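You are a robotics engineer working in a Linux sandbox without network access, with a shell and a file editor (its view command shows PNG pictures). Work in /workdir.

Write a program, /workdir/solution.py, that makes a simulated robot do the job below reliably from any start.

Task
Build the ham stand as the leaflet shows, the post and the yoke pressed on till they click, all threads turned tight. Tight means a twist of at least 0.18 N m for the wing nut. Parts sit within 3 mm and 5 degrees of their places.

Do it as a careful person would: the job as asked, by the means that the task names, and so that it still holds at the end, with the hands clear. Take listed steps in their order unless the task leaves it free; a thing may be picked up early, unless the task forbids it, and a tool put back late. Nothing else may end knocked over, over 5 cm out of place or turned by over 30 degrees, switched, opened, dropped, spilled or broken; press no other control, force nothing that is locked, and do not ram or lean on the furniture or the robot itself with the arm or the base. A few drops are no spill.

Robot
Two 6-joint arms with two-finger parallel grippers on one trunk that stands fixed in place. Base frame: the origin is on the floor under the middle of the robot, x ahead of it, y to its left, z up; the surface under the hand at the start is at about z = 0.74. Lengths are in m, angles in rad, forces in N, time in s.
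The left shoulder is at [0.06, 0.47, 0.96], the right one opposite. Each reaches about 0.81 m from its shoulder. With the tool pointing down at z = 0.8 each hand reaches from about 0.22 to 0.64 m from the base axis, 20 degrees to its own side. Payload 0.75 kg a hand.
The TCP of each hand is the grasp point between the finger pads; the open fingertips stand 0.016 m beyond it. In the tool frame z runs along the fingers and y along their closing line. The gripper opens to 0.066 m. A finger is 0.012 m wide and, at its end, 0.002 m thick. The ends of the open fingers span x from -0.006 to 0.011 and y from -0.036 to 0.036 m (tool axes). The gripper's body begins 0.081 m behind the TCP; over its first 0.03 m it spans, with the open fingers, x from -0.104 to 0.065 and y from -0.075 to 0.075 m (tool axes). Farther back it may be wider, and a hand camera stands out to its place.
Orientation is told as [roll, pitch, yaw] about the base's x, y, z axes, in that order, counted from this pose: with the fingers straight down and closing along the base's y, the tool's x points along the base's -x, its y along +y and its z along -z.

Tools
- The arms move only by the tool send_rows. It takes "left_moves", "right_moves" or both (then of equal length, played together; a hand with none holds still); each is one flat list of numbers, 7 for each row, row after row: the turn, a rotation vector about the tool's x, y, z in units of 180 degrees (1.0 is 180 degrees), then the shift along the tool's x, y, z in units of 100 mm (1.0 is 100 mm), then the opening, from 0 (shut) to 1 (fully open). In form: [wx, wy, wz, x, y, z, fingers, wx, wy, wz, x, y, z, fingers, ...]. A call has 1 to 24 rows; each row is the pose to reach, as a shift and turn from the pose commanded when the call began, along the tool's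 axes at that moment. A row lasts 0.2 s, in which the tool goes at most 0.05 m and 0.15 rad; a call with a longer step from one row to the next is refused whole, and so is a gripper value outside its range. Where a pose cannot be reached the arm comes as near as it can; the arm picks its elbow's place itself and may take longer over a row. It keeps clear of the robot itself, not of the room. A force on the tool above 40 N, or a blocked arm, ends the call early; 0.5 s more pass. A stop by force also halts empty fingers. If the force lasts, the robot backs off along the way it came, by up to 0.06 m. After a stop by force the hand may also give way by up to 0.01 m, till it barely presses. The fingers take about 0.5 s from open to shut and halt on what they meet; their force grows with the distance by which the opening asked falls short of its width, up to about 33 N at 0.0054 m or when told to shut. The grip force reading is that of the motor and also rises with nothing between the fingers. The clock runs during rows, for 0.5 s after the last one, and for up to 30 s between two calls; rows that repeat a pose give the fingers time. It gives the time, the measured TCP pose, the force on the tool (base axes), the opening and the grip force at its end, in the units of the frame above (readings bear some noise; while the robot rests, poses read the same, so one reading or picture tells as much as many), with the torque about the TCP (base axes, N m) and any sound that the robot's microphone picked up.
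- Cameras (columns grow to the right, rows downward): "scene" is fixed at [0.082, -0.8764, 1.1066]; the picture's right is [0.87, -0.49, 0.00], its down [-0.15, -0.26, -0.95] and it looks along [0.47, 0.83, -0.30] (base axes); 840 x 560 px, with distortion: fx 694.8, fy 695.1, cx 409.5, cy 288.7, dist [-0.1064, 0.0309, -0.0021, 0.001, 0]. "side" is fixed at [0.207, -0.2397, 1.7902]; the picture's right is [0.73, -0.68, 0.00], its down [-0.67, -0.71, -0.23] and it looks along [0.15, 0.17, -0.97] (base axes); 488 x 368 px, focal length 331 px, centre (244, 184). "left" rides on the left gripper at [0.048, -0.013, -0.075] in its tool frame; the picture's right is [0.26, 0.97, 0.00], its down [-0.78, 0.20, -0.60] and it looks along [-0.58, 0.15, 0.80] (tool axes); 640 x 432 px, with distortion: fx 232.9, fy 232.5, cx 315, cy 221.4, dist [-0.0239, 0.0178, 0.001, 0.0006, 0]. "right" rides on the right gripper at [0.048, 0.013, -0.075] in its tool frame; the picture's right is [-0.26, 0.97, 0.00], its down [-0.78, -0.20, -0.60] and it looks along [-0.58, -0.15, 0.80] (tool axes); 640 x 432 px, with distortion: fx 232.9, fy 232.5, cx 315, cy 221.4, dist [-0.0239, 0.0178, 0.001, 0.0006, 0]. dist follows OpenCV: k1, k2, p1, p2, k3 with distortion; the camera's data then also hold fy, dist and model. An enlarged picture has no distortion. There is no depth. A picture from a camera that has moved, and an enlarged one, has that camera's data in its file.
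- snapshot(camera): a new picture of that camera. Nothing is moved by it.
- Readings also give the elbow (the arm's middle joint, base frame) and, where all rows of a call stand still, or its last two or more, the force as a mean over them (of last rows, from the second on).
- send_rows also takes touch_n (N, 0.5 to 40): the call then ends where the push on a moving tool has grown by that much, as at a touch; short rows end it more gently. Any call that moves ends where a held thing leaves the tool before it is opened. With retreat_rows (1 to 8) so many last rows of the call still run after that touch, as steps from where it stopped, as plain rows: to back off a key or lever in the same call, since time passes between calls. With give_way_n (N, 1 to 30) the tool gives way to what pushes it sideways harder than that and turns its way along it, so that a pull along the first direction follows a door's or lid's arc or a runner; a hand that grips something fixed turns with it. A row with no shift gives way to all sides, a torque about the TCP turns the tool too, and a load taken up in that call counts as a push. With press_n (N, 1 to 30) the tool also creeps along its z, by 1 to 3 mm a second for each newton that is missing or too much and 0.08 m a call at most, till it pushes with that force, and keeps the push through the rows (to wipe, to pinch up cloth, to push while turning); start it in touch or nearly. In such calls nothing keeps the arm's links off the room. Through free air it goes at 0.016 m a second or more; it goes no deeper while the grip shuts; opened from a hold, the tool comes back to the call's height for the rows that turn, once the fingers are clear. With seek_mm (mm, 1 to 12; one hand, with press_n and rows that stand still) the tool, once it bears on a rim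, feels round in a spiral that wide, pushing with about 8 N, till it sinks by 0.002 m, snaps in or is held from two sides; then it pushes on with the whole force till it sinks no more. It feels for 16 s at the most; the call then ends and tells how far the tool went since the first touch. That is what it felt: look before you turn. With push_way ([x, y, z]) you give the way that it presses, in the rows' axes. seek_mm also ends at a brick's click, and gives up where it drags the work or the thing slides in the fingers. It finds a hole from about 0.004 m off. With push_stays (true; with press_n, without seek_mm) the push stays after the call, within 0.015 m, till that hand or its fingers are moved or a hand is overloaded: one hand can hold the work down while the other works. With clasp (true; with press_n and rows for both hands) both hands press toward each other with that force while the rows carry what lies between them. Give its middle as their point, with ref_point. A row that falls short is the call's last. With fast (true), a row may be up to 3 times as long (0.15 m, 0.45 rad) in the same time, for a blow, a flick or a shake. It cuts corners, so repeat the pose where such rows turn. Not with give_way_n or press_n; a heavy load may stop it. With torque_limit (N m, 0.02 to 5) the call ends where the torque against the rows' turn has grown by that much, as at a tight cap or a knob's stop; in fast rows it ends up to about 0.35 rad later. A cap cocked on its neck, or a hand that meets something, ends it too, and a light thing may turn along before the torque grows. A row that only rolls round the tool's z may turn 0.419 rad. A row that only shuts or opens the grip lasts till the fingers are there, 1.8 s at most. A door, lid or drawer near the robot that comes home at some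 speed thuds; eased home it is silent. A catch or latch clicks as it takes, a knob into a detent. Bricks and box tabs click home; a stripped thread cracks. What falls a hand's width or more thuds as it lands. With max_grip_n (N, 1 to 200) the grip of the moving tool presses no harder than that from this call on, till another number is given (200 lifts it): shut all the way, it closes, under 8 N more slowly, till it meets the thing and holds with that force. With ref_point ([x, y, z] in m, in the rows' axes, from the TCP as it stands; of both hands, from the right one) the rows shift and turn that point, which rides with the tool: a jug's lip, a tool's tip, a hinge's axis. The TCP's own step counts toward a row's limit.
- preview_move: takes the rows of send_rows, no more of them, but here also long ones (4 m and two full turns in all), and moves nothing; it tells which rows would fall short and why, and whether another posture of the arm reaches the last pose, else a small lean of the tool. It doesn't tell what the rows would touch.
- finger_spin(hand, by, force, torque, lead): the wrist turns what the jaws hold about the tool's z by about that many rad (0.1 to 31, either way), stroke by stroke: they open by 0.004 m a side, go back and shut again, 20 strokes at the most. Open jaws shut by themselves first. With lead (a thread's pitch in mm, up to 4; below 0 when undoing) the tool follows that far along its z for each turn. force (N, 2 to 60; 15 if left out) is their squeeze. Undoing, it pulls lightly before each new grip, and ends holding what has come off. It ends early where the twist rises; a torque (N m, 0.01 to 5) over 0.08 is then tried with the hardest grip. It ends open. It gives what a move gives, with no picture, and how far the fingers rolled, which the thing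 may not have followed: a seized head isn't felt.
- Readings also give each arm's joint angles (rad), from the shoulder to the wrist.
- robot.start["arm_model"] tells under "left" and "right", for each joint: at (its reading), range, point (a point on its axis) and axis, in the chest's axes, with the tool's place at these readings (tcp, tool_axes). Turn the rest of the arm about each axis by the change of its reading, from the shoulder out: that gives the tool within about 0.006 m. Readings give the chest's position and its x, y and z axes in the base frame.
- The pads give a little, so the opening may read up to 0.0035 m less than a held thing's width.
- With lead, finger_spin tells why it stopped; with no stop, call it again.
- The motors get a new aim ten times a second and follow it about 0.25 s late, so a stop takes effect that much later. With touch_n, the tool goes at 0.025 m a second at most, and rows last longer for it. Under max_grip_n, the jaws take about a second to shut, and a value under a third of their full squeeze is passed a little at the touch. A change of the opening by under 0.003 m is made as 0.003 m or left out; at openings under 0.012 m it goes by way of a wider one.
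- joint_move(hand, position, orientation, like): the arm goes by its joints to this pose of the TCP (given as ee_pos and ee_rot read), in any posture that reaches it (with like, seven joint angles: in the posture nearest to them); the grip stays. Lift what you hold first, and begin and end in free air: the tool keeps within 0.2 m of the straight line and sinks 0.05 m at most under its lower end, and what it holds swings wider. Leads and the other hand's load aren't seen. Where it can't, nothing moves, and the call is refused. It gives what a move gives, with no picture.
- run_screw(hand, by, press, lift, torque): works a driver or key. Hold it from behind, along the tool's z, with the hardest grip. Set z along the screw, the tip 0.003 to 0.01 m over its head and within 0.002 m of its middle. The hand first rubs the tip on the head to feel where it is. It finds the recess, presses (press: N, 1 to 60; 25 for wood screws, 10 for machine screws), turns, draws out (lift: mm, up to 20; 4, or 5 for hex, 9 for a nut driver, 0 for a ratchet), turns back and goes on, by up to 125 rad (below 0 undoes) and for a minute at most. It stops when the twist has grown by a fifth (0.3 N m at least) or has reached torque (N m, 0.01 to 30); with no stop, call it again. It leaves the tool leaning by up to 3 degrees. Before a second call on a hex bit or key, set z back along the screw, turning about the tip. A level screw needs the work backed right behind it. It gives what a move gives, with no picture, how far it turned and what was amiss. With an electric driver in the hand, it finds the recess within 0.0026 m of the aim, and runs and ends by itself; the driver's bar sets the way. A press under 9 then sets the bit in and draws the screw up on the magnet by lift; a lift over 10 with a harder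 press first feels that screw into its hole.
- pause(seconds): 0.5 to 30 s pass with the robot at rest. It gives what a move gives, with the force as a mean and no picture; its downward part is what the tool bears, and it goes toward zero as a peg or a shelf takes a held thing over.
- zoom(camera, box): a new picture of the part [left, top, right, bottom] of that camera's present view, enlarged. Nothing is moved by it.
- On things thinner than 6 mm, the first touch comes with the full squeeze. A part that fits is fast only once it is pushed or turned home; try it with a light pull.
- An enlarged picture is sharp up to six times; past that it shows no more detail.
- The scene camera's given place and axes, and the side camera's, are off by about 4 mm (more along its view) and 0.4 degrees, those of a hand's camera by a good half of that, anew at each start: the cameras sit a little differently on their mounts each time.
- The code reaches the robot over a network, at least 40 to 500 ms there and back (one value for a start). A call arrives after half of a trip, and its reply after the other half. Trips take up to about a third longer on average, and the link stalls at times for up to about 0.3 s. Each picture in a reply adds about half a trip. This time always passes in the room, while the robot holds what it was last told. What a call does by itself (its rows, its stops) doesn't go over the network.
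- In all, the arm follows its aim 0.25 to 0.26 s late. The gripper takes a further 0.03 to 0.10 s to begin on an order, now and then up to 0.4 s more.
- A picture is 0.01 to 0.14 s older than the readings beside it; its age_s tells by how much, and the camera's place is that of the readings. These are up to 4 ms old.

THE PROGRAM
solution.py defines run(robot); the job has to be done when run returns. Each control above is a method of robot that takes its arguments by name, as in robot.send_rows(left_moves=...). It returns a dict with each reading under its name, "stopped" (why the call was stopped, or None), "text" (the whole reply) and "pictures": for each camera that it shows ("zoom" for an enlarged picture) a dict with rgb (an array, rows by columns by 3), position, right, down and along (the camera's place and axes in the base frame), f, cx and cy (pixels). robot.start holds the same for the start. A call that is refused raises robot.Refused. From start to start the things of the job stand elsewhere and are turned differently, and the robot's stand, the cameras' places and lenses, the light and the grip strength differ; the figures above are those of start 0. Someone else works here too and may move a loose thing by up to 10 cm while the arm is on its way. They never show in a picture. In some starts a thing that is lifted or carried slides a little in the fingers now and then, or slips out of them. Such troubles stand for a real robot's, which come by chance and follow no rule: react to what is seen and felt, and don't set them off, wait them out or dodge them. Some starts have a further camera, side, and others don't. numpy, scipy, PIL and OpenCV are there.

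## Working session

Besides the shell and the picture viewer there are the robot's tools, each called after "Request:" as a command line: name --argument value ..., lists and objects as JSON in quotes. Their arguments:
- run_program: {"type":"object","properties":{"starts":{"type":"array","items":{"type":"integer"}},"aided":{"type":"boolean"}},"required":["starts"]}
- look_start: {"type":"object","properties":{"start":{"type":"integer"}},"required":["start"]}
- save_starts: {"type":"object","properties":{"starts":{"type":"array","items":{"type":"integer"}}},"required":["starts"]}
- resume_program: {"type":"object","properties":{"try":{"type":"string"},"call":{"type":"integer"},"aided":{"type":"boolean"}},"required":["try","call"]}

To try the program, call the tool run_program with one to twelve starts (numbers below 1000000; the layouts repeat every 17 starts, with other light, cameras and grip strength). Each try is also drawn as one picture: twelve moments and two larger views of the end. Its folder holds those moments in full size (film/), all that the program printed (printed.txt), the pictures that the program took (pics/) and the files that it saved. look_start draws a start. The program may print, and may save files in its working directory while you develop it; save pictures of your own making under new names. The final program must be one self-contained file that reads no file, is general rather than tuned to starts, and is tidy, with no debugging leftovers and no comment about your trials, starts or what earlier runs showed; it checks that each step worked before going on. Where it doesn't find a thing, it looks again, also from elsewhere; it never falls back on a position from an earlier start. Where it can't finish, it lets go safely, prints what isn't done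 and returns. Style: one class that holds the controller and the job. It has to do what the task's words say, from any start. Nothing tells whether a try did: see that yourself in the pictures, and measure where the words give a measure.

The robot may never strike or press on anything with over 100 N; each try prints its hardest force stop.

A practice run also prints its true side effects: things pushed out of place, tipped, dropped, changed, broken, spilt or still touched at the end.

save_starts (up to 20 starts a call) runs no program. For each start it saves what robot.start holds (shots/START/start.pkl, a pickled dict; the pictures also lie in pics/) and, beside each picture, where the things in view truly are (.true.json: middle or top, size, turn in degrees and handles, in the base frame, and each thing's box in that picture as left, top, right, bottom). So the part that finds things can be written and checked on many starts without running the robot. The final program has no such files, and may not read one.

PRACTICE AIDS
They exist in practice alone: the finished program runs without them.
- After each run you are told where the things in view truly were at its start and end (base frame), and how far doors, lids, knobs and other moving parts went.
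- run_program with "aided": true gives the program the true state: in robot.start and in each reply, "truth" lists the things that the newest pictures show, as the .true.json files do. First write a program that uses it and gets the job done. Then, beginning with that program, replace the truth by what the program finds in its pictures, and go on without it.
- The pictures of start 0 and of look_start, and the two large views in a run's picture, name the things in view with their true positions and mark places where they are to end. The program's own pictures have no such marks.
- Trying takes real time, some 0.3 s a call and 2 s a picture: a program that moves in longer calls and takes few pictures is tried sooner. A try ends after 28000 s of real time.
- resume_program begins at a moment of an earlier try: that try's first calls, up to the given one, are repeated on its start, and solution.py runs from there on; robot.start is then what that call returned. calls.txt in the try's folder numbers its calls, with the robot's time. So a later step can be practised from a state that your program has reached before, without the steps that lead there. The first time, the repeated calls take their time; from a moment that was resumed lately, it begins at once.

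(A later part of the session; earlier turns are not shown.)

```bash
cd /workdir; cat src/a_geometry.py src/b_parts.py
```

```text
"""Builds the ham stand: ring, cradle, post, brace, yoke, bar and two wing nuts, in the leaflet's order.

The parts are found by their colour and outline and measured by fitting their edges in the pictures. One Kalman filter
holds the poses of all parts and cameras together with the arms' errors, so every picture also calibrates the robot.
A planner picks arm and grasp for each part, with stops on the way where a part has to change hands or be stood up.
Lengths are in metres, except in the tables of shapes and grasps, which are in millimetres.
"""
import itertools
from types import SimpleNamespace

import cv2
import numpy as np
from numpy.linalg import inv, norm
from scipy import ndimage
from scipy.spatial import ConvexHull
from scipy.spatial.transform import Rotation

MM = 0.001
TABLE, TABLE_TONE = 0.74, (4.8, -0.16, 0.22)
X, Y, Z = 0, 1, 2
UP = np.array([0.0, 0.0, 1.0])
Bag = type('Bag', (SimpleNamespace,), dict(__eq__=object.__eq__, __ne__=object.__ne__, __hash__=object.__hash__))


# ---------------------------------------------------------------- rigid frames (4 x 4, singly or stacked)

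def shift(place):
    place = np.asarray(place, float)
    T = np.tile(np.eye(4), place.shape[:-1] + (1, 1))
    T[..., :3, 3] = place
    return T


def turn(axis, angle):
    T = shift(np.zeros(np.shape(angle) + (3,)))
    i, j = (axis + 1) % 3, (axis + 2) % 3
    T[..., i, i] = T[..., j, j] = np.cos(angle)
    T[..., j, i] = np.sin(angle)
    T[..., i, j] = -np.sin(angle)
    return T


def frame(place, axes):
    T = shift(place)
    T[..., :3, :3] = axes
    return T


def apply(T, points):
    return np.asarray(points) @ np.swapaxes(T[..., :3, :3], -1, -2) + (T[:, None, :3, 3] if T.ndim > 2 else T[:3, 3])


def nudge(T, step):
    """T, shifted and turned about its own origin by a six-vector."""
    return frame(T[:3, 3] + step[:3], Rotation.from_rotvec(step[3:]).as_matrix() @ T[:3, :3])


def offset(A, B):
    """The six-vector that nudges A to B."""
    return np.r_[B[:3, 3] - A[:3, 3], Rotation.from_matrix(B[:3, :3] @ A[:3, :3].T).as_rotvec()]


def carry_over(T, point):
    """Maps a small motion of the frame T, in its own axes, to the motion of a point riding with it."""
    A = np.kron(np.eye(2), T[:3, :3])
    A[:3, 3:] = np.cross(T[:3, :3].T, point - T[:3, 3]).T
    return A


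def spread(lengths, degrees):
    """Standard deviations of a pose, from millimetres and degrees."""
    return np.r_[np.broadcast_to(lengths, 3) * MM, np.radians(np.broadcast_to(degrees, 3))]


def raised(T, height):
    return shift(height * UP) @ T


def backed(T, distance):
    return T @ shift(-distance * UP)


def heading(T):
    return np.arctan2(T[..., 1, 0], T[..., 0, 0])


def tilt(T):
    return np.arccos(np.clip(abs(T[..., 2, 2]), 0, 1))


# ---------------------------------------------------------------- the arms

SIDES = {'left': 1, 'right': -1}
DOWN = turn(Y, np.pi)
LINKS = [((0, 0, 0), Z), ((0, 0, 0), Y), ((0.0595, 0, 0.3), Y), ((0, 0, 0.3), Z), ((0, 0, 0), Y), ((0, 0, 0), Z)]
WRIST_TO_TOOL = 0.1997
FULL_OPENING = 0.066
TRUNK = 0.14
LEAST_BEND = 0.12
LOWEST = np.array([-2.0, -1.2, 0.48, -2.5, 0.3, -2.9])
HIGHEST = np.array([2.0, 1.14, 2.7, 2.5, 2.1, 2.9])
STIFFNESS = np.array([43, 265, 227, 78, 37, 11.5])
SAG = np.array([0, 2.74, 3.2, 16, 10.5, 0]) * 1e-3
STICTION = np.array([4.2, 2.5, 7.5, 2, 2.2, 4.9]) * 1e-3
STICTION_UNDER_LOAD = np.array([0, 1.45, 0, 3, 4, 0]) * 1e-3
SCATTER = 0.002


def joint_frames(q):
    """The frames of the six joints and of the tool, from the shoulder."""
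    frames = [np.eye(4)]
    for (reach, axis), angle in zip(LINKS, np.moveaxis(q, -1, 0)):
        frames.append(frames[-1] @ shift(reach) @ turn(axis, angle))
    return frames[1:] + [frames[-1] @ shift(WRIST_TO_TOOL * UP)]


def tool_of(q):
    return joint_frames(q)[-1]


def joints_for(T):
    """Joint angles, elbow up, for tool frames taken from the shoulder; not a number where they are out of reach."""
    wrist = T[..., :3, 3] - WRIST_TO_TOOL * T[..., :3, 2]
    upper, fore = norm(LINKS[2][0]), LINKS[3][0][2]
    crank = np.arctan2(LINKS[2][0][0], LINKS[2][0][2])
    cosine = ((wrist ** 2).sum(-1) - upper ** 2 - fore ** 2) / (2 * upper * fore)
    bend = np.arccos(np.where(abs(cosine) <= 1, cosine, np.nan))
    swing = np.arctan2(wrist[..., 1], wrist[..., 0])
    slope = np.arctan2(norm(wrist[..., :2], axis=-1), wrist[..., 2])
    slope = slope - np.arctan2(fore * np.sin(bend), upper + fore * np.cos(bend))
    M = turn(Y, -slope - bend) @ turn(Z, -swing) @ T
    return np.stack([swing, slope - crank, bend + crank, np.arctan2(M[..., 1, 2], M[..., 0, 2]),
                     np.arccos(np.clip(M[..., 2, 2], -1, 1)), np.arctan2(M[..., 2, 1], -M[..., 2, 0])], -1)


def mechanics(q, load=0.0):
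    """The tool's Jacobian and the joints' gravity torques."""
    frames = joint_frames(q)
    places = np.array([T[:3, 3] for T in frames])
    axes = np.array([T[:3, axis] for T, (_, axis) in zip(frames, LINKS)])
    torque = np.zeros(6)
    for last, near, far, share, mass in ((1, 1, 2, 0.5, 0.8), (2, 2, 3, 0.5, 0.7), (5, 5, 6, 0.4, 0.85),
                                         (5, 5, 6, 1, load)):
        centre = places[near] + share * (places[far] - places[near])
        torque[:last + 1] -= 9.81 * mass * np.cross(axes, centre - places[:6])[:last + 1, 2]
    return np.r_[np.cross(axes, places[6] - places[:6]).T, axes.T], torque


def damped_inverse(J):
    return np.linalg.solve(J.T @ J + np.eye(6) / 0.1 ** 2, J.T)


def strain(q):
    """How awkward postures are; infinite outside the joints' ranges."""
    room = np.nan_to_num(np.minimum(q - LOWEST, HIGHEST - q), nan=-1)
    cost = (np.clip(1 - room / [0.3, 0.15, 0.4, 0.6, 0.4, 0.3], 0, 1) ** 2).sum(-1)
    return np.where((room > 0).all(-1), cost, np.inf)


# ---------------------------------------------------------------- shapes, as unions of convex solids

def block(*levels, x=0):
    """Corners of rectangles, given as (height, length, width)."""
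    return np.array([(x + u * a / 2, v * b / 2, z) for z, a, b in levels
                     for u, v in ((-1, -1), (-1, 1), (1, 1), (1, -1))])


def lathe(*levels, x=0, y=0, corners=24):
    """Corners of circles, given as (height, diameter)."""
    angles = np.arange(corners) * 2 * np.pi / corners
    return np.array([(x + d / 2 * np.cos(a), y + d / 2 * np.sin(a), z) for z, d in levels for a in angles])


def prism(outline, thickness, axis):
    return np.concatenate([np.insert(np.array(outline, float), axis, s * thickness / 2, 1) for s in (-1, 1)])


def box(*ranges):
    return np.array(list(itertools.product(*ranges)), float)


def both_sides(solids, axis):
    return [V * np.where(np.arange(3) == axis, s, 1) for s in (-1, 1) for V in solids]


def yoke_solids():
    angles = np.linspace(0, np.pi / 2, 7)
    trough = np.c_[27 * np.sin(angles), 50 - 27 * np.cos(angles)]
    outside = [[(0, 0), (15, 0)], [(15, 0), (30, 0)], [(30, 0)], [(30, 0), (56, 24)], [(56, 24)], [(56, 24), (56, 50)]]
    half = [prism(np.r_[trough[k:k + 2], outside[k]], 32, X) for k in range(6)]
    return both_sides(half + [lathe((50, 7.9), (71.2, 7.9), (72.2, 5.9), y=42, corners=20)], Y)


def finger_solids(gap):
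    blade = np.r_[box((-1.3, 8.6), (0.37, 2.1), (17.5,)), box((20.1,), (4.65, 23.6), (-36.6,)),
                  box((-22.8, 20.1), (5.8, 23.9), (-51.4,))]
    knuckle = lathe((4.5, 17), (25.4, 17), x=21, y=-50.6, corners=12)[:, [0, 2, 1]]
    return both_sides([V + [0, gap / MM / 2, 0] for V in (blade, knuckle, box((-22, 20), (5.8, 24.5), (-85, -51)))], Y)


PALM = [box((-24, 22), (-75, 75), (-96, -68)), box((-25, 36), (-45, 45), (-135, -92)),
        box((-28, 28), (-30, 30), (-225, -135)), box((38, 66), (-32, 32), (-94, -66)),
        prism([(-62, -150), (-30, -120), (-94, -81), (-122, -112), (-100, -135)], 76, Y)]
FOREARM = [box((-30, 30), (-30, 30), (-20, 320))]

# Solids, rims of holes (with the way they open), the radius of the edges and, for mirroring metal, how well they show.
SHAPES = {
    'board': ([block((-24.1, 380, 160), (0, 380, 160)), lathe((0, 9.9), (19.6, 9.9), (21, 7.1), x=-90)],
              [(block((0, 19.2, 39.4), x=140), 1), (block((0, 35, 19.3), x=94.7), 1)], 0.5),
    'ring': ([lathe((0, 42), (8.5, 42), corners=48)], [(lathe((8.5, 11.1)), 1), (lathe((0, 11.1)), -1)], 0.5),
    'cradle': ([lathe((0, 38.4), (13.9, 38.4), corners=32), block((13.9, 42, 39.4), (16.7, 42, 37.4))]
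               + both_sides([prism([(19.7, 13.9), (18.7, 16.7), (50.8, 39.2), (52.2, 36.9)], 42, X)], Y), [], 0, 0.85),
    'post': ([block((0, 28, 50), (140, 28, 50)), block((0, 18.2, 38.3), (-17.9, 18.2, 38.3), (-19.4, 15.2, 35.3)),
              block((140, 14, 24.2), (153.5, 14, 24.2), (155, 11, 21.2))], [], 1.5),
    'brace': ([prism([(28, 0), (28, 80.2), (14.1, 80.2), (-28, 14.1), (-28, 0)], 18, Y),
               block((0, 34.4, 18), (-17.7, 34.4, 18), (-19.2, 31.4, 15), x=-3)], [], 0.8),
    'yoke': (yoke_solids(), [(block((0, 14.3, 24.7)), -1)], 0.5),
    'bar': ([block((0, 26, 112), (14, 26, 112))],
            [(lathe((z, 9.7), y=y), way) for y in (-42, 42) for z, way in ((14, 1), (0, -1))], 0.5),
    'nut': ([lathe((0, 20), (12.1, 20), corners=32)]
            + both_sides([prism([(9.8, 1.2), (19.7, 11), (19.7, 20.4), (17.5, 23), (11.6, 23), (6.6, 12.1)], 3.9, Y)], X),
            [(lathe((12.1, 9)), 1)], 0.5, 0.75),
}


def body_of(solids):
    """Corners and face planes of convex solids, in metres."""
    solids = [V * MM for V in solids]
    planes = [np.unique(ConvexHull(V).equations.round(7) + 0.0, axis=0) for V in solids]
    corners = np.concatenate(solids)
    centre = (corners.min(0) + corners.max(0)) / 2
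    return Bag(solids=solids, planes=planes, corners=corners, centre=centre, radius=norm(corners - centre, axis=1).max())


def distance_to(body, points):
    """How far points lie outside a body; negative inside."""
    return np.min([(points @ E[:, :3].T + E[:, 3]).max(-1) for E in body.planes], 0)


def skin_of(solids, spacing):
    """Points all over the faces of solids, corners included, in metres."""
    points = []
    for V in solids:
        hull = ConvexHull(V)
        points.append(V[hull.vertices])
        for a, b, c in V[hull.simplices]:
            n = int(2 * max(norm(b - a), norm(c - a), norm(c - b)) / spacing) + 1
            u, v = np.array([(i, j) for i in range(n + 1) for j in range(n + 1 - i)]).T / n
            points.append(a + np.outer(u, b - a) + np.outer(v, c - a))
    points = np.concatenate(points)
    return points[np.unique((points / spacing).round(), axis=0, return_index=True)[1]] * MM


def edge_model(solids, rims=(), fillet=0, clarity=1, spacing=0.6):
    """A body with points along its edges, each with its direction and the normals of the two faces that meet there."""
    model, edges = body_of(solids), []
    for V in model.solids:
        hull = ConvexHull(V)
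        normals = hull.equations[:, :3]
        for face, (corners, neighbours) in enumerate(zip(hull.simplices, hull.neighbors)):
            edges += [(V[corners[k - 1]], V[corners[k - 2]], normals[face], normals[other])
                      for k, other in enumerate(neighbours) if other > face and normals[face] @ normals[other] < 0.99999]
    for loop, way in rims:
        edges += [(p * MM, q * MM, way * UP, way * UP) for p, q in zip(loop, np.roll(loop, 1, 0))]
    rows = []
    for p, q, a, b in edges:
        count = max(1, int(norm(q - p) / MM / spacing))
        rows += [(p + (q - p) * (k + 0.5) / count, (q - p) / count, a, b) for k in range(count)]
    points, steps, a, b = np.swapaxes(rows, 0, 1)
    along, flatness = steps / norm(steps, axis=1)[:, None], (a * b).sum(1)
    angles = (np.arange(36)[:, None] + 0.37) * np.pi / 18
    around = points[:, None] + 0.1 * MM * (a[:, None] * np.cos(angles) + np.cross(along, a)[:, None] * np.sin(angles))
    filled = (distance_to(model, around) < 0).mean(1)
    rim, bare = flatness > 0.99999, filled < 0.54 - np.arccos(flatness.clip(-1, 1)) / (2 * np.pi)
    keep = rim | bare | ((abs(filled - 0.5) > 0.06) & (filled < 0.94))
    model.points, model.steps, model.a, model.b = points[keep], steps[keep], a[keep], b[keep]
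    model.clarity, model.crease = clarity, (rim | ~bare | (flatness < 0.9))[keep]
    model.fillet = (bare & ~rim)[keep] * fillet * MM
    return model


def joined(members):
    """One edge model of several, each given with its pose."""
    whole = body_of([apply(T, V) / MM for model, T in members for V in model.solids])
    whole.points = np.concatenate([apply(T, model.points) for model, T in members])
    for key in ('steps', 'a', 'b'):
        vars(whole)[key] = np.concatenate([vars(model)[key] @ T[:3, :3].T for model, T in members])
    for key in ('crease', 'fillet'):
        vars(whole)[key] = np.concatenate([vars(model)[key] for model, _ in members])
    whole.clarity = np.mean([model.clarity for model, _ in members])
    return whole


# ---------------------------------------------------------------- pictures

def view_of(picture):
    """A picture without distortion, with the colour channels that edges are sought in."""
    rgb, f, cx, cy = picture['rgb'], picture['f'], picture['cx'], picture['cy']
    if 'dist' in picture:
        lens, plain = (np.array([[f, 0, cx], [0, fy, cy], [0, 0, 1]]) for fy in (picture['fy'], f))
        maps = cv2.initUndistortRectifyMap(lens, np.array(picture['dist']), None, plain, rgb.shape[1::-1], cv2.CV_32FC1)
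        rgb = cv2.remap(rgb, *maps, cv2.INTER_CUBIC, borderMode=cv2.BORDER_REPLICATE)
    smooth = cv2.GaussianBlur(rgb.astype(np.float32), (0, 0), 0.7)
    channels = smooth @ np.float32([[0.33, 2, 0.5], [0.33, -2, 0.5], [0.33, 0, -1]])
    axes = Rotation.from_matrix(np.array([picture['right'], picture['down'], picture['along']]).T).as_matrix()
    return Bag(rgb=rgb, channels=channels, f=f, centre=np.array([cx, cy]) - 0.5, size=np.array(rgb.shape[1::-1]),
               T=frame(picture['position'], axes), covered=None, colours=None)


def project(view, points):
    local = (np.asarray(points) - view.T[:3, 3]) @ view.T[:3, :3]
    return local[..., :2] / np.maximum(local[..., 2:], 0.003) * view.f + view.centre, local[..., 2]


def point_at(view, pixel, height):
    ray = view.T[:3, :3] @ np.r_[(pixel - view.centre) / view.f, 1]
    return view.T[:3, 3] + ray * (height - view.T[2, 3]) / min(ray[2], -1e-3)


def in_picture(view, pixels, depth, border=3):
    return (depth > 0.02) & (pixels > border).all(-1) & (pixels < view.size - 1 - border).all(-1)


def silhouette(view, body, T):
    mask = np.zeros(view.size[::-1], np.uint8)
    for V in body.solids:
        pixels, depth = project(view, apply(T, V))
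        if depth.min() > 0.003:
            cv2.fillConvexPoly(mask, cv2.convexHull((pixels * 8).round().astype(np.int32)), 1, shift=3)
    return mask


def hidden(body, eye, points, margin):
    """Which points the body, grown by a margin, hides from the eye; all in the body's frame."""
    rays, centre = points - eye, body.centre - eye
    nearest = rays * np.clip(rays @ centre / (rays ** 2).sum(1), 0, 1)[:, None]
< truncated lines 337-422 >
...(points.J[:, :6] @ search * points.J[:, :6]).sum(1)) > 1.5:
            T = nudge(T, coarse_step(view, points, search))
    for reach in (2.5, 2, 1.5, 1.2, 1.2):
        points = edge_points(view, model, T, screens, 3.5)
        J, K = points.J[:, :6], points.J[:, 6:]
        if len(J) < 14:
            return None
        places, strength = edges_across(view, points, int(2 * reach) + 2)
        best = np.arange(len(J)), (strength * np.exp(-0.5 * (places / reach) ** 2)).argmax(1)
        miss, strength = places[best], strength[best]
        noise = (0.4 ** 2 + (0.15 * MM * view.f / points.depth) ** 2) * max(1, len(J) / 25)
        left = miss
        for _ in range(4):
            weight = strength / (1 + (2 * left / reach) ** 2) ** 2 / noise
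            growth = np.linalg.solve(K.T * weight @ K + np.eye(2) / (0.2 * MM) ** 2, K.T * weight)
            gather = J.T * weight - J.T * weight @ K @ growth
            step = np.linalg.solve(gather @ J + prior, gather @ miss - prior @ offset(guess, T))
            left = miss - J @ step - K @ (growth @ (miss - J @ step))
        pull = gather @ (miss + J @ offset(guess, T))
        T = nudge(T, step)
    score = np.average(strength * np.exp(-0.5 * left ** 2), weights=np.where(points.outline, 1, 0.5))
    return Bag(T=T, score=score / model.clarity, count=len(J), information=gather @ J, pull=pull)


def colours_of(view):
    """Masks of the table, of wood, of dark wood and of colourless things, by their tone against the table's."""
    logs = np.log(cv2.GaussianBlur(view.rgb.astype(np.float32), (0, 0), 0.7) + 4)
    tone = np.dstack([logs.mean(2), logs[..., 0] - logs[..., 1], logs[..., 1] - logs[..., 2]])
    pixels, depth = project(view, box(np.linspace(0.3, 0.66, 25), np.linspace(-0.6, 0.6, 80), (TABLE,)))
    samples = tone[tuple(np.int32(pixels[in_picture(view, pixels, depth)]).T[::-1])]
    samples = np.r_[samples[(samples[:, 0] > 3.5) & (samples[:, 1] < 0.05)], [TABLE_TONE]]
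    green = samples[:, 2] - samples[:, 1]
    light, red, yellow = np.moveaxis(tone - np.median(samples[green > np.percentile(green, 90) - 0.12], 0), 2, 0)
    wood = red > 0.28
    table = (red < 0.085) & (red > -0.12) & (yellow > -0.09) & (light > -1.2)
    return dict(table=table, wood=wood, dark=wood & (light + 2 * yellow < -0.15), plain=~table & ~wood)


def outline_matches(view, body, rests, place, blob, known):
    """Resting poses near a place, best first, rated by how well their outline covers a blob; 'known' pixels count."""
    scale = min(1.0, 28 * project(view, place)[1] / (view.f * body.radius))
    origin = project(view, place)[0] - 64 / scale
    window = Bag(T=view.T, f=view.f * scale, centre=(view.centre - origin) * scale, size=np.array([128, 128]))
    warp = np.c_[np.eye(2), -origin] * scale
    blob, known = (cv2.warpAffine(np.float32(mask), warp, (128, 128)) for mask in (blob, known))
    blob, known, matches = np.pad(blob, 16), np.pad(known, 16), []
    for rest, period in rests:
        for yaw in np.radians(np.arange(0, period, 10)):
            T = turn(Z, yaw) @ rest
            centre = apply(T, body.centre)
            T = shift(point_at(view, project(view, place)[0], centre[2]) - centre) @ T
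            for _ in range(2):
                mask = np.float32(silhouette(window, body, T))
                shared, seen = (cv2.matchTemplate(image, mask, cv2.TM_CCORR) for image in (blob, known))
                rating = 2 * shared / (seen + blob.sum() + 0.15 * (mask.sum() - seen) + 1)
                best = np.unravel_index(rating.argmax(), rating.shape)
                centre = apply(T, body.centre)
                T = shift(point_at(window, project(window, centre)[0] + best[::-1] - 16, centre[2]) - centre) @ T
            matches.append((rating[best], T))
    return sorted(matches, key=lambda match: -match[0])


# ---------------------------------------------------------------- the parts and how they can be held

BOARD_TOP = TABLE + 28 * MM
PIN, MORTISE = np.array([-90.0, 0, 0]), np.array([140.0, 0, 0])
UPRIGHT, X_UP, Y_UP, Y_DOWN = np.eye(4), turn(Y, -np.pi / 2), turn(X, np.pi / 2), turn(X, -np.pi / 2)
ALONG_Y, ALONG_X, ALL_ROUND = (turn(Z, np.radians(a)) for a in ([0, 180], [90, 270], np.arange(0, 360, 15)))
FINGERTIP = 17.5
FINGER_END = np.array([3.7, 0, FINGERTIP])
PALM_BODY, FOREARM_BODY = body_of(PALM), body_of(FOREARM)
FINGER_SKIN, PALM_SKIN, FOREARM_SKIN = skin_of(finger_solids(0), 7), skin_of(PALM, 18), skin_of(FOREARM, 40)
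HAND_SKIN = np.r_[FINGER_SKIN, PALM_SKIN]
HAND_SPREAD = np.r_[np.sign(FINGER_SKIN) * [0, 0.5, 0], 0 * PALM_SKIN]
HAND_MARGIN = 0.7 * MM + 0.06 * (FINGERTIP * MM - HAND_SKIN[:, 2]).clip(0, 0.15)


def hand_points(gaps):
    return HAND_SKIN + HAND_SPREAD * np.asarray(gaps)[..., None, None]


def resting(kind, *turns):
    """Poses of a part on a level face at height nought, each with the degrees after which its outline repeats."""
    corners = np.concatenate(SHAPES[kind][0]) * MM
    return [(raised(R, -apply(R, corners)[:, 2].min()), period) for R, period in turns]


def grasps_at(point, closings, width, leans, best=None, cost=0.0, inset=5.0, aside=3.7, low=False, play=12, rolls=(0,)):
    """Grasps of a point, leaning about the closing line; leans above nought put the camera on top.

    'best' is the lean for seating the part, if the grasp serves for that. The point lies 'inset' behind the
    fingertips; with 'low' it gives the height of their lowest corner instead. 'rolls' tilt the closing line.
    """
    grasps = []
    for closing, lean, roll in itertools.product(closings, leans, rolls):
        R = closing @ DOWN @ turn(Y, np.radians(lean)) @ turn(X, np.radians(roll))
        opening = min(FULL_OPENING / MM, width + play)
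        centre = np.add(point, low * abs(R[2, :3]) @ (inset, opening / 2, inset) * UP)
        T = shift(centre * MM) @ R @ shift(np.array([-aside, 0, inset - FINGERTIP]) * MM)
        grasps.append(Bag(T=T, width=width * MM, opening=opening * MM, cost=cost, rolled=roll != 0,
                          seating=np.inf if best is None else ((lean - best) / 45) ** 2))
    return grasps


def far_grasps_at(point, closings, width, leans=(-20, 0, 20), **more):
    """Rolled grasps, which reach some centimetres farther; they only serve to fetch a part."""
    return grasps_at(point, closings, width, leans, cost=3, rolls=(-15, 15), **more)


def usable(grasps, solids, margin=2 * MM):
    """Those grasps, as arrays, at which the hand gets to the part and touches it with the fingertips only."""
    body, kept = body_of(solids), []
    for g in grasps:
        tests = [(backed(g.T, back), g.opening, margin) for back in (0, 0.015, 0.035)] + [(g.T, g.width + 4 * MM * g.rolled, -1.2 * MM)]
        for T, gap, least in tests:
            points = apply(T, hand_points(gap))
            points = points[norm(points - body.centre, axis=1) < body.radius + margin]
            if len(points) and distance_to(body, points).min() < least:
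                break
        else:
            kept.append(g)
    return Bag(**{key: np.array([vars(g)[key] for g in kept]) for key in vars(kept[0])})


def part_of(kind, colour, area, mass, rests, grasps, symmetries=ALONG_Y, stands=()):
    """Colour, area seen from above, mass, ways to lie, to be stood for a moment and to be held."""
    return Bag(colour=colour, area=area, mass=mass, rests=resting(kind, *rests), stands=resting(kind, *stands),
               symmetries=symmetries, grasps=usable(sum(grasps, []), SHAPES[kind][0]), skin=skin_of(SHAPES[kind][0], 9))


SLIGHT, ANY, LYING = range(-50, 41, 10), range(-140, 141, 10), (-110, -90, -70, 70, 90, 110)
PARTS = {
    'board': Bag(colour='wood', area=60000, mass=0, rests=[(shift((BOARD_TOP - TABLE) * UP), 360)], stands=[]),
    'ring': part_of('ring', 'plain', 1400, 0.02, [(UPRIGHT, 10)],
                    [grasps_at((0, 0, 1.8), ALONG_Y[:1], 42, SLIGHT, 0, low=True)], ALL_ROUND),
    'cradle': part_of('cradle', 'plain', 4400, 0.1, [(UPRIGHT, 180)],
                      [grasps_at((0, 0, 15.3), ALONG_X[:1], 42, SLIGHT, 0, inset=8)]
                      + [grasps_at((0, y, 28), ALONG_X[:1], 42, SLIGHT, None, 3, 8) for y in (-37, 37)]
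                      + [far_grasps_at((0, 0, 13), ALONG_X[:1], 42, inset=8)]),
    'post': part_of('post', 'dark', 8500, 0.17, [(X_UP, 360)],
                    [grasps_at((0, 0, z), ALONG_Y[:1], 50, ANY, None, cost, 7) for z, cost in ((70, 0.1), (45, 0.5))]
                    + [grasps_at((0, 0, z), ALONG_Y[:1], 50, range(55, 81, 5), 70, cost, 8)
                       for z, cost in ((60, 0.1), (75, 0), (90, 0.1), (110, 0.5))]
                    + [far_grasps_at((0, 0, 70), ALONG_Y[:1], 50, LYING, inset=2, play=16)]),
    'brace': part_of('brace', 'dark', 4000, 0.06, [(Y_UP, 360), (Y_DOWN, 360)],
                     [grasps_at((0, 0, 7), ALONG_X, 56, ANY), grasps_at((-3, 0, -10), ALONG_X, 34.4, ANY, None, 3),
                      far_grasps_at((-3, 0, -10), ALONG_X, 34.4, LYING, inset=0)]
                     + [grasps_at((x, 0, z), ALONG_Y, 18, range(-50, 61, 10), 35, cost, 8)
                        for x, z, cost in ((2, 30, 0.1), (8, 45, 0), (14, 60, 0.2))], UPRIGHT[None], [(UPRIGHT, 360)]),
    'yoke': part_of('yoke', 'wood', 4000, 0.1, [(X_UP, 360), (UPRIGHT, 180)],
                    [grasps_at((0, y, 41), ALONG_Y[:1], 29.5, ANY, None, 0.3, play=22) for y in (-41.2, 41.2)]
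                    + [grasps_at((0, y, 41), ALONG_Y[:1], 29.5, range(50, 76, 5), 62, 0.3, play=22) for y in (-41.2, 41.2)]
                    + [grasps_at((0, 0, 13), ALONG_X[:1], 32, SLIGHT, 0, 0, 7),
                       grasps_at((10, 0, 11.9), [Y_UP], 24, ANY, None, 1, play=16)]
                    + [far_grasps_at((0, y, 41), ALONG_Y[:1], 29.5, LYING, play=22) for y in (-41.2, 41.2)]),
    'bar': part_of('bar', 'plain', 3000, 0.05, [(UPRIGHT, 180)],
                   [grasps_at((0, y, 2.5), ALONG_X[:1], 26, SLIGHT, 0, abs(y) / 40, low=True) for y in (-22, 0, 22)]
                   + [grasps_at((0, y, 2.5), ALONG_X[:1], 26, SLIGHT, None, 3, low=True) for y in (-45, 45)]
                   + [far_grasps_at((0, y, 1.6), ALONG_X[:1], 26, low=True) for y in (-30, 0, 30)]),
    'nut': part_of('nut', 'plain', 500, 0.03, [(UPRIGHT, 180)],
                   [grasps_at((0, 0, 2.2), ALONG_Y[:1], 20, SLIGHT, None, 0.1, low=True),
                    grasps_at((0, 0, 2.2), turn(Z, np.radians([-25, 25])), 20, SLIGHT, None, 3, low=True),
                    grasps_at((0, 0, 13), ALONG_X[:1], 39.4, SLIGHT, None, 4),
                    far_grasps_at((0, 0, 1.6), ALONG_Y[:1], 20, low=True),
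                    grasps_at((0, 0, 2.2), ALONG_Y[:1], 20, [0], 0, aside=1, low=True)]),
}

# The board is slid by its pin and by the wall between its end and the outer mortise.
END_OF_BOARD = ([box(span, (-80, 80), (-26, 0)) for span in ((60, 130.5), (149.5, 190))]
                + both_sides([box((130, 150), (19.5, 80), (-26, 0))], Y))
HANDLES = [usable(grasps_at(PIN + (0, 0, 6), ALL_ROUND, 9.9, SLIGHT, low=True, play=22), SHAPES['board'][0]),
           usable(sum((grasps_at((169.8, y, -11), ALONG_X, 40.5, range(-50, 51, 10), cost=abs(y) / 40, low=True)
                       for y in (-8, -4, 0, 4, 8)), []), END_OF_BOARD, 3 * MM)]


def seat_of(kind, place, depth, play, sideways=0, fastening=None, holds=()):
    """Where a part goes on the board, how far it slides on, how loosely it sits and how far aside it comes down.

    A part that has to click or to be screwed tight has 'holds', the poses of the hand for that.
    """
    return Bag(kind=kind, body=body_of(SHAPES[kind][0]), T=shift(place * MM), depth=depth * MM, play=spread(*play),
               fastening=fastening, sideways=np.array([-sideways * MM, 0, 0]), holds=np.array([hold.T for hold in holds]))


def presses_at(height):
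    return grasps_at((0, 0, height), ALL_ROUND, 0, range(-20, 21, 10), inset=0)


FIRM, SWIVELLING, ON_THREAD = (0.2, 0.15), (0.3, (0.2, 0.2, 1.5)), (0.25, (0.3, 0.3, 4))
HUB = grasps_at((0, 0, 4), ALONG_Y, 20, [0], inset=0, aside=0.5)
SEATS = [seat_of('ring', PIN, 21, SWIVELLING),
         seat_of('cradle', PIN + (0, 0, 8.7), 12.3, SWIVELLING),
         seat_of('post', MORTISE, 19.4, FIRM, fastening='click', holds=presses_at(155)),
         seat_of('brace', MORTISE - (42.3, 0, 0), 19.2, (0.3, 0.7), sideways=10),
         seat_of('yoke', MORTISE + (0, 0, 140), 15, FIRM, fastening='click', holds=presses_at(23)),
         seat_of('bar', MORTISE + (0, 0, 190), 22.2, (0.4, (0.2, 0.2, 0.6)), sideways=28),
         seat_of('nut', MORTISE + (0, -42, 204), 8.2, ON_THREAD, fastening='thread', holds=HUB),
         seat_of('nut', MORTISE + (0, 42, 204), 8.2, ON_THREAD, fastening='thread', holds=HUB)]
PITCH, STROKE, CLEAR_OF_WINGS, TIGHT = 1.25 * MM, np.pi / 2, 56 * MM, 0.33


# ---------------------------------------------------------------- maps of the table

MAP_CORNER, MAP_SIZE, CELL = np.array([0.1, -0.72]), np.array([400, 720]), 2 * MM
LEVELS = TABLE + np.array([0, 12, 24, 40, 65, 100, 150, 220]) * MM
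VOXELS = np.stack(np.meshgrid(*(MAP_CORNER[k] + CELL * np.arange(0.5, MAP_SIZE[k], 2) for k in (X, Y)), LEVELS,
                              indexing='ij'), -1).astype(np.float32)
NOWHERE = np.zeros(MAP_SIZE, np.uint8)


def cells_of(points):
    index = np.rint((points[..., :2] - MAP_CORNER) / CELL).astype(int).clip(0, MAP_SIZE - 1)
    return index[..., 0], index[..., 1]


def grown(heights, margin):
    return cv2.dilate(heights, cv2.getStructuringElement(cv2.MORPH_ELLIPSE, (2 * round(margin / CELL) + 1,) * 2))


def heights_of(*solids):
    """A map of the tops of convex solids on the table."""
    heights = np.full(MAP_SIZE, TABLE, np.float32)
    for V in sorted(solids, key=lambda V: V[:, 2].max()):
        cv2.fillConvexPoly(heights, cv2.convexHull(np.int32(np.c_[cells_of(V)[::-1]])), float(V[:, 2].max()))
    return heights


def footprint(*solids):
    return np.uint8(heights_of(*solids) > TABLE + MM)


def solids_at(body, T):
    return [apply(T, V) for V in body.solids]


def between(A, B, count):
    """Frames on the straight way from A to B, without A."""
    return np.array([nudge(A, offset(A, B) * k / count) for k in range(1, count + 1)])


def cheapest_visits(cost, stay, at_goal):
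    """Pose, arm and grasp at both ends of each leg of the cheapest way from pose nought to a goal, in up to three legs."""
    ahead, layers, visits, here = np.where(at_goal, stay, np.inf), [], [], 0
    for _ in range(3):
        onward = (cost + ahead[:, None, None]).min(0)
        layers.append((ahead, onward))
        ahead = np.where(at_goal, stay, (cost + onward).min((1, 2)) + stay)
    for ahead, onward in layers[::-1] if ahead[0] < np.inf else ():
        if not at_goal[here]:
            a, g = np.unravel_index((cost[here] + onward).argmin(), onward.shape)
            there = (cost[:, a, g] + ahead).argmin()
            visits, here = visits + [(here, a, g), (there, a, g)], there
    return visits
```

```bash
cd /workdir; ls -d src*; sed -n 335,425p src/a_geometry.py
```

```text
src
src_027
src_029
src_030
src_037
    rays, centre = points - eye, body.centre - eye
    nearest = rays * np.clip(rays @ centre / (rays ** 2).sum(1), 0, 1)[:, None]
    near = np.flatnonzero(norm(nearest - centre, axis=1) < body.radius + 2 * MM)
    out = np.zeros(len(points), bool)
    for E in body.planes if len(near) else ():
        rate = rays[near] @ E[:, :3].T + 1e-12
        crossing = (margin - E[:, :3] @ eye - E[:, 3]) / rate
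        out[near] |= np.where(rate < 0, crossing, 0).max(1).clip(0) < np.where(rate > 0, crossing, 1).min(1).clip(max=1)
    return out


def edge_points(view, model, T, screens, spacing):
    """Visible points of a model's edges, some pixels apart, with their normals.

    J tells how they move along those with the pose, and then with the model's thickness and with its size.
    """
    eye = apply(inv(T), view.T[:3, 3])
    front_a, front_b = (((eye - model.points) * normal).sum(1) > 0 for normal in (model.a, model.b))
    outline = front_a != front_b
    k = np.r_[np.flatnonzero(outline), np.flatnonzero(front_a & front_b & model.crease)]
    pixels, depth = project(view, apply(T, model.points[k]))
    steps = project(view, apply(T, model.points[k] + model.steps[k]))[0] - pixels
    length = norm(steps, axis=1)
    keep = in_picture(view, pixels, depth) & (length * depth > 0.25 * view.f * norm(model.steps[k], axis=1))
    keep &= np.diff(np.r_[0, np.cumsum(length * keep) // (spacing / 2)]) > 0
    keep[keep] = ~hidden(model, eye, model.points[k[keep]], -0.1 * MM)
    keep = np.flatnonzero(keep)[np.unique(pixels[keep] // spacing @ [1, 1000], return_index=True)[1]]
    for body, place, margin in screens:
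        back = inv(place)
        keep = keep[~hidden(body, apply(back, view.T[:3, 3]), apply(back @ T, model.points[k[keep]]), margin)]
    k, along = k[keep], steps[keep] / length[keep, None]
    middle = model.a[k] + model.b[k]
    out = np.cross(model.steps[k], eye - model.points[k])
    out = np.where(outline[k, None], out * np.sign((out * middle).sum(1))[:, None], middle)
    out /= norm(out, axis=1)[:, None] + 1e-15
    rounding = out - middle / ((middle ** 2).sum(1)[:, None] / 2).clip(0.5)
    points = apply(T, model.points[k] + model.fillet[k, None] * rounding)
    pixels, depth = project(view, points)
    normals = np.c_[-along[:, 1], along[:, 0]]
    rate = np.c_[normals * view.f, -((pixels - view.centre) * normals).sum(1)] / depth[:, None] @ view.T[:3, :3].T
    growth = [(rate @ T[:3, :3] * way).sum(1) for way in (out, (model.points[k] - model.centre) / model.radius)]
    return Bag(pixels=pixels, along=along, normals=normals, depth=depth, outline=outline[k],
               J=np.c_[rate, np.cross(points - T[:3, 3], rate), np.transpose(growth)])


def edges_across(view, points, reach):
    """Places and strengths of the picture's edges along the normals of the points."""
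    steps = np.arange(-reach - 1, reach + 2)
    lines = points.pixels[:, None] + points.normals[:, None] * steps[:, None]
    colour = np.mean([cv2.remap(view.channels, np.float32(lines + aside * points.along[:, None]), None, cv2.INTER_LINEAR,
                                borderMode=cv2.BORDER_REPLICATE) for aside in (-1.5, 0, 1.5)], 0)
    slope = norm(colour[:, 2:] - colour[:, :-2], axis=2)
    before, after = np.roll(slope, 1, 1), np.roll(slope, -1, 1)
    places = steps[1:-1] + np.clip(0.5 * (before - after) / np.minimum(before + after - 2 * slope, -1e-6), -0.5, 0.5)
    contrast = (slope / (cv2.blur(colour[:, 1:-1, 0], (7, 1)) + 25)) ** 2
    strength = np.where((slope > before) & (slope >= after), contrast / (contrast + 0.01), 0)
    strength[:, [0, -1]] = 0
    if view.covered is not None:
        strength *= cv2.remap(view.covered, np.float32(lines[:, 1:-1]), None, cv2.INTER_NEAREST) == 0
    return places, strength


def coarse_step(view, points, covariance):
    """The likely step of a pose that brings most of its edge points onto edges, by an annealed random search."""
    random, root = np.random.default_rng(0), np.linalg.cholesky(covariance)
    A = points.J[:, :6] @ root
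    reach = int(np.clip(3 * np.percentile(norm(A, axis=1), 90), 4, 80))
    strength = np.pad(edges_across(view, points, reach)[1], ((0, 0), (25, 25)))
    trials, width, scatter = np.r_[np.zeros((1, 6)), random.normal(size=(1500, 6))], max(1.2, reach / 10), 0.5
    for _ in range(7):
        near = range(-int(2.5 * width), int(2.5 * width) + 1)
        reward = np.max([np.roll(strength, k, 1) * np.float32(np.exp(-0.5 * (k / width) ** 2)) for k in near], 0)
        index = np.clip(np.rint(trials @ A.T).astype(int) + reach + 25, 0, reward.shape[1] - 1)
        best = trials[np.argsort(0.003 * (trials ** 2).sum(1) - reward[np.arange(len(A)), index].mean(1))[:40]]
        jump = np.linalg.cholesky(inv(A.T @ A / len(A) / width ** 2 + np.eye(6) / scatter ** 2))
        trials = np.r_[best, np.repeat(best, 20, 0) + 0.6 * random.normal(size=(800, 6)) @ jump.T]
        width, scatter = max(1.2, 0.7 * width), 0.8 * scatter
    return root @ best[0]


def fit_edges(view, model, guess, covariance, screens):
    """Fits a model to the picture. Gives pose, score and what the edges tell of the pose, or None if too few show."""
    T, prior = guess, inv(covariance)
    for search in (covariance, 0.3 * covariance, 0.05 * covariance):
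        points = edge_points(view, model, T, screens, 5)
        if len(points.J) < 10:
            return None
        if np.mean((points.J[:, :6] @ search * points.J[:, :6]).sum(1)) > 1.5:
            T = nudge(T, coarse_step(view, points, search))
    for reach in (2.5, 2, 1.5, 1.2, 1.2):
        points = edge_points(view, model, T, screens, 3.5)
```

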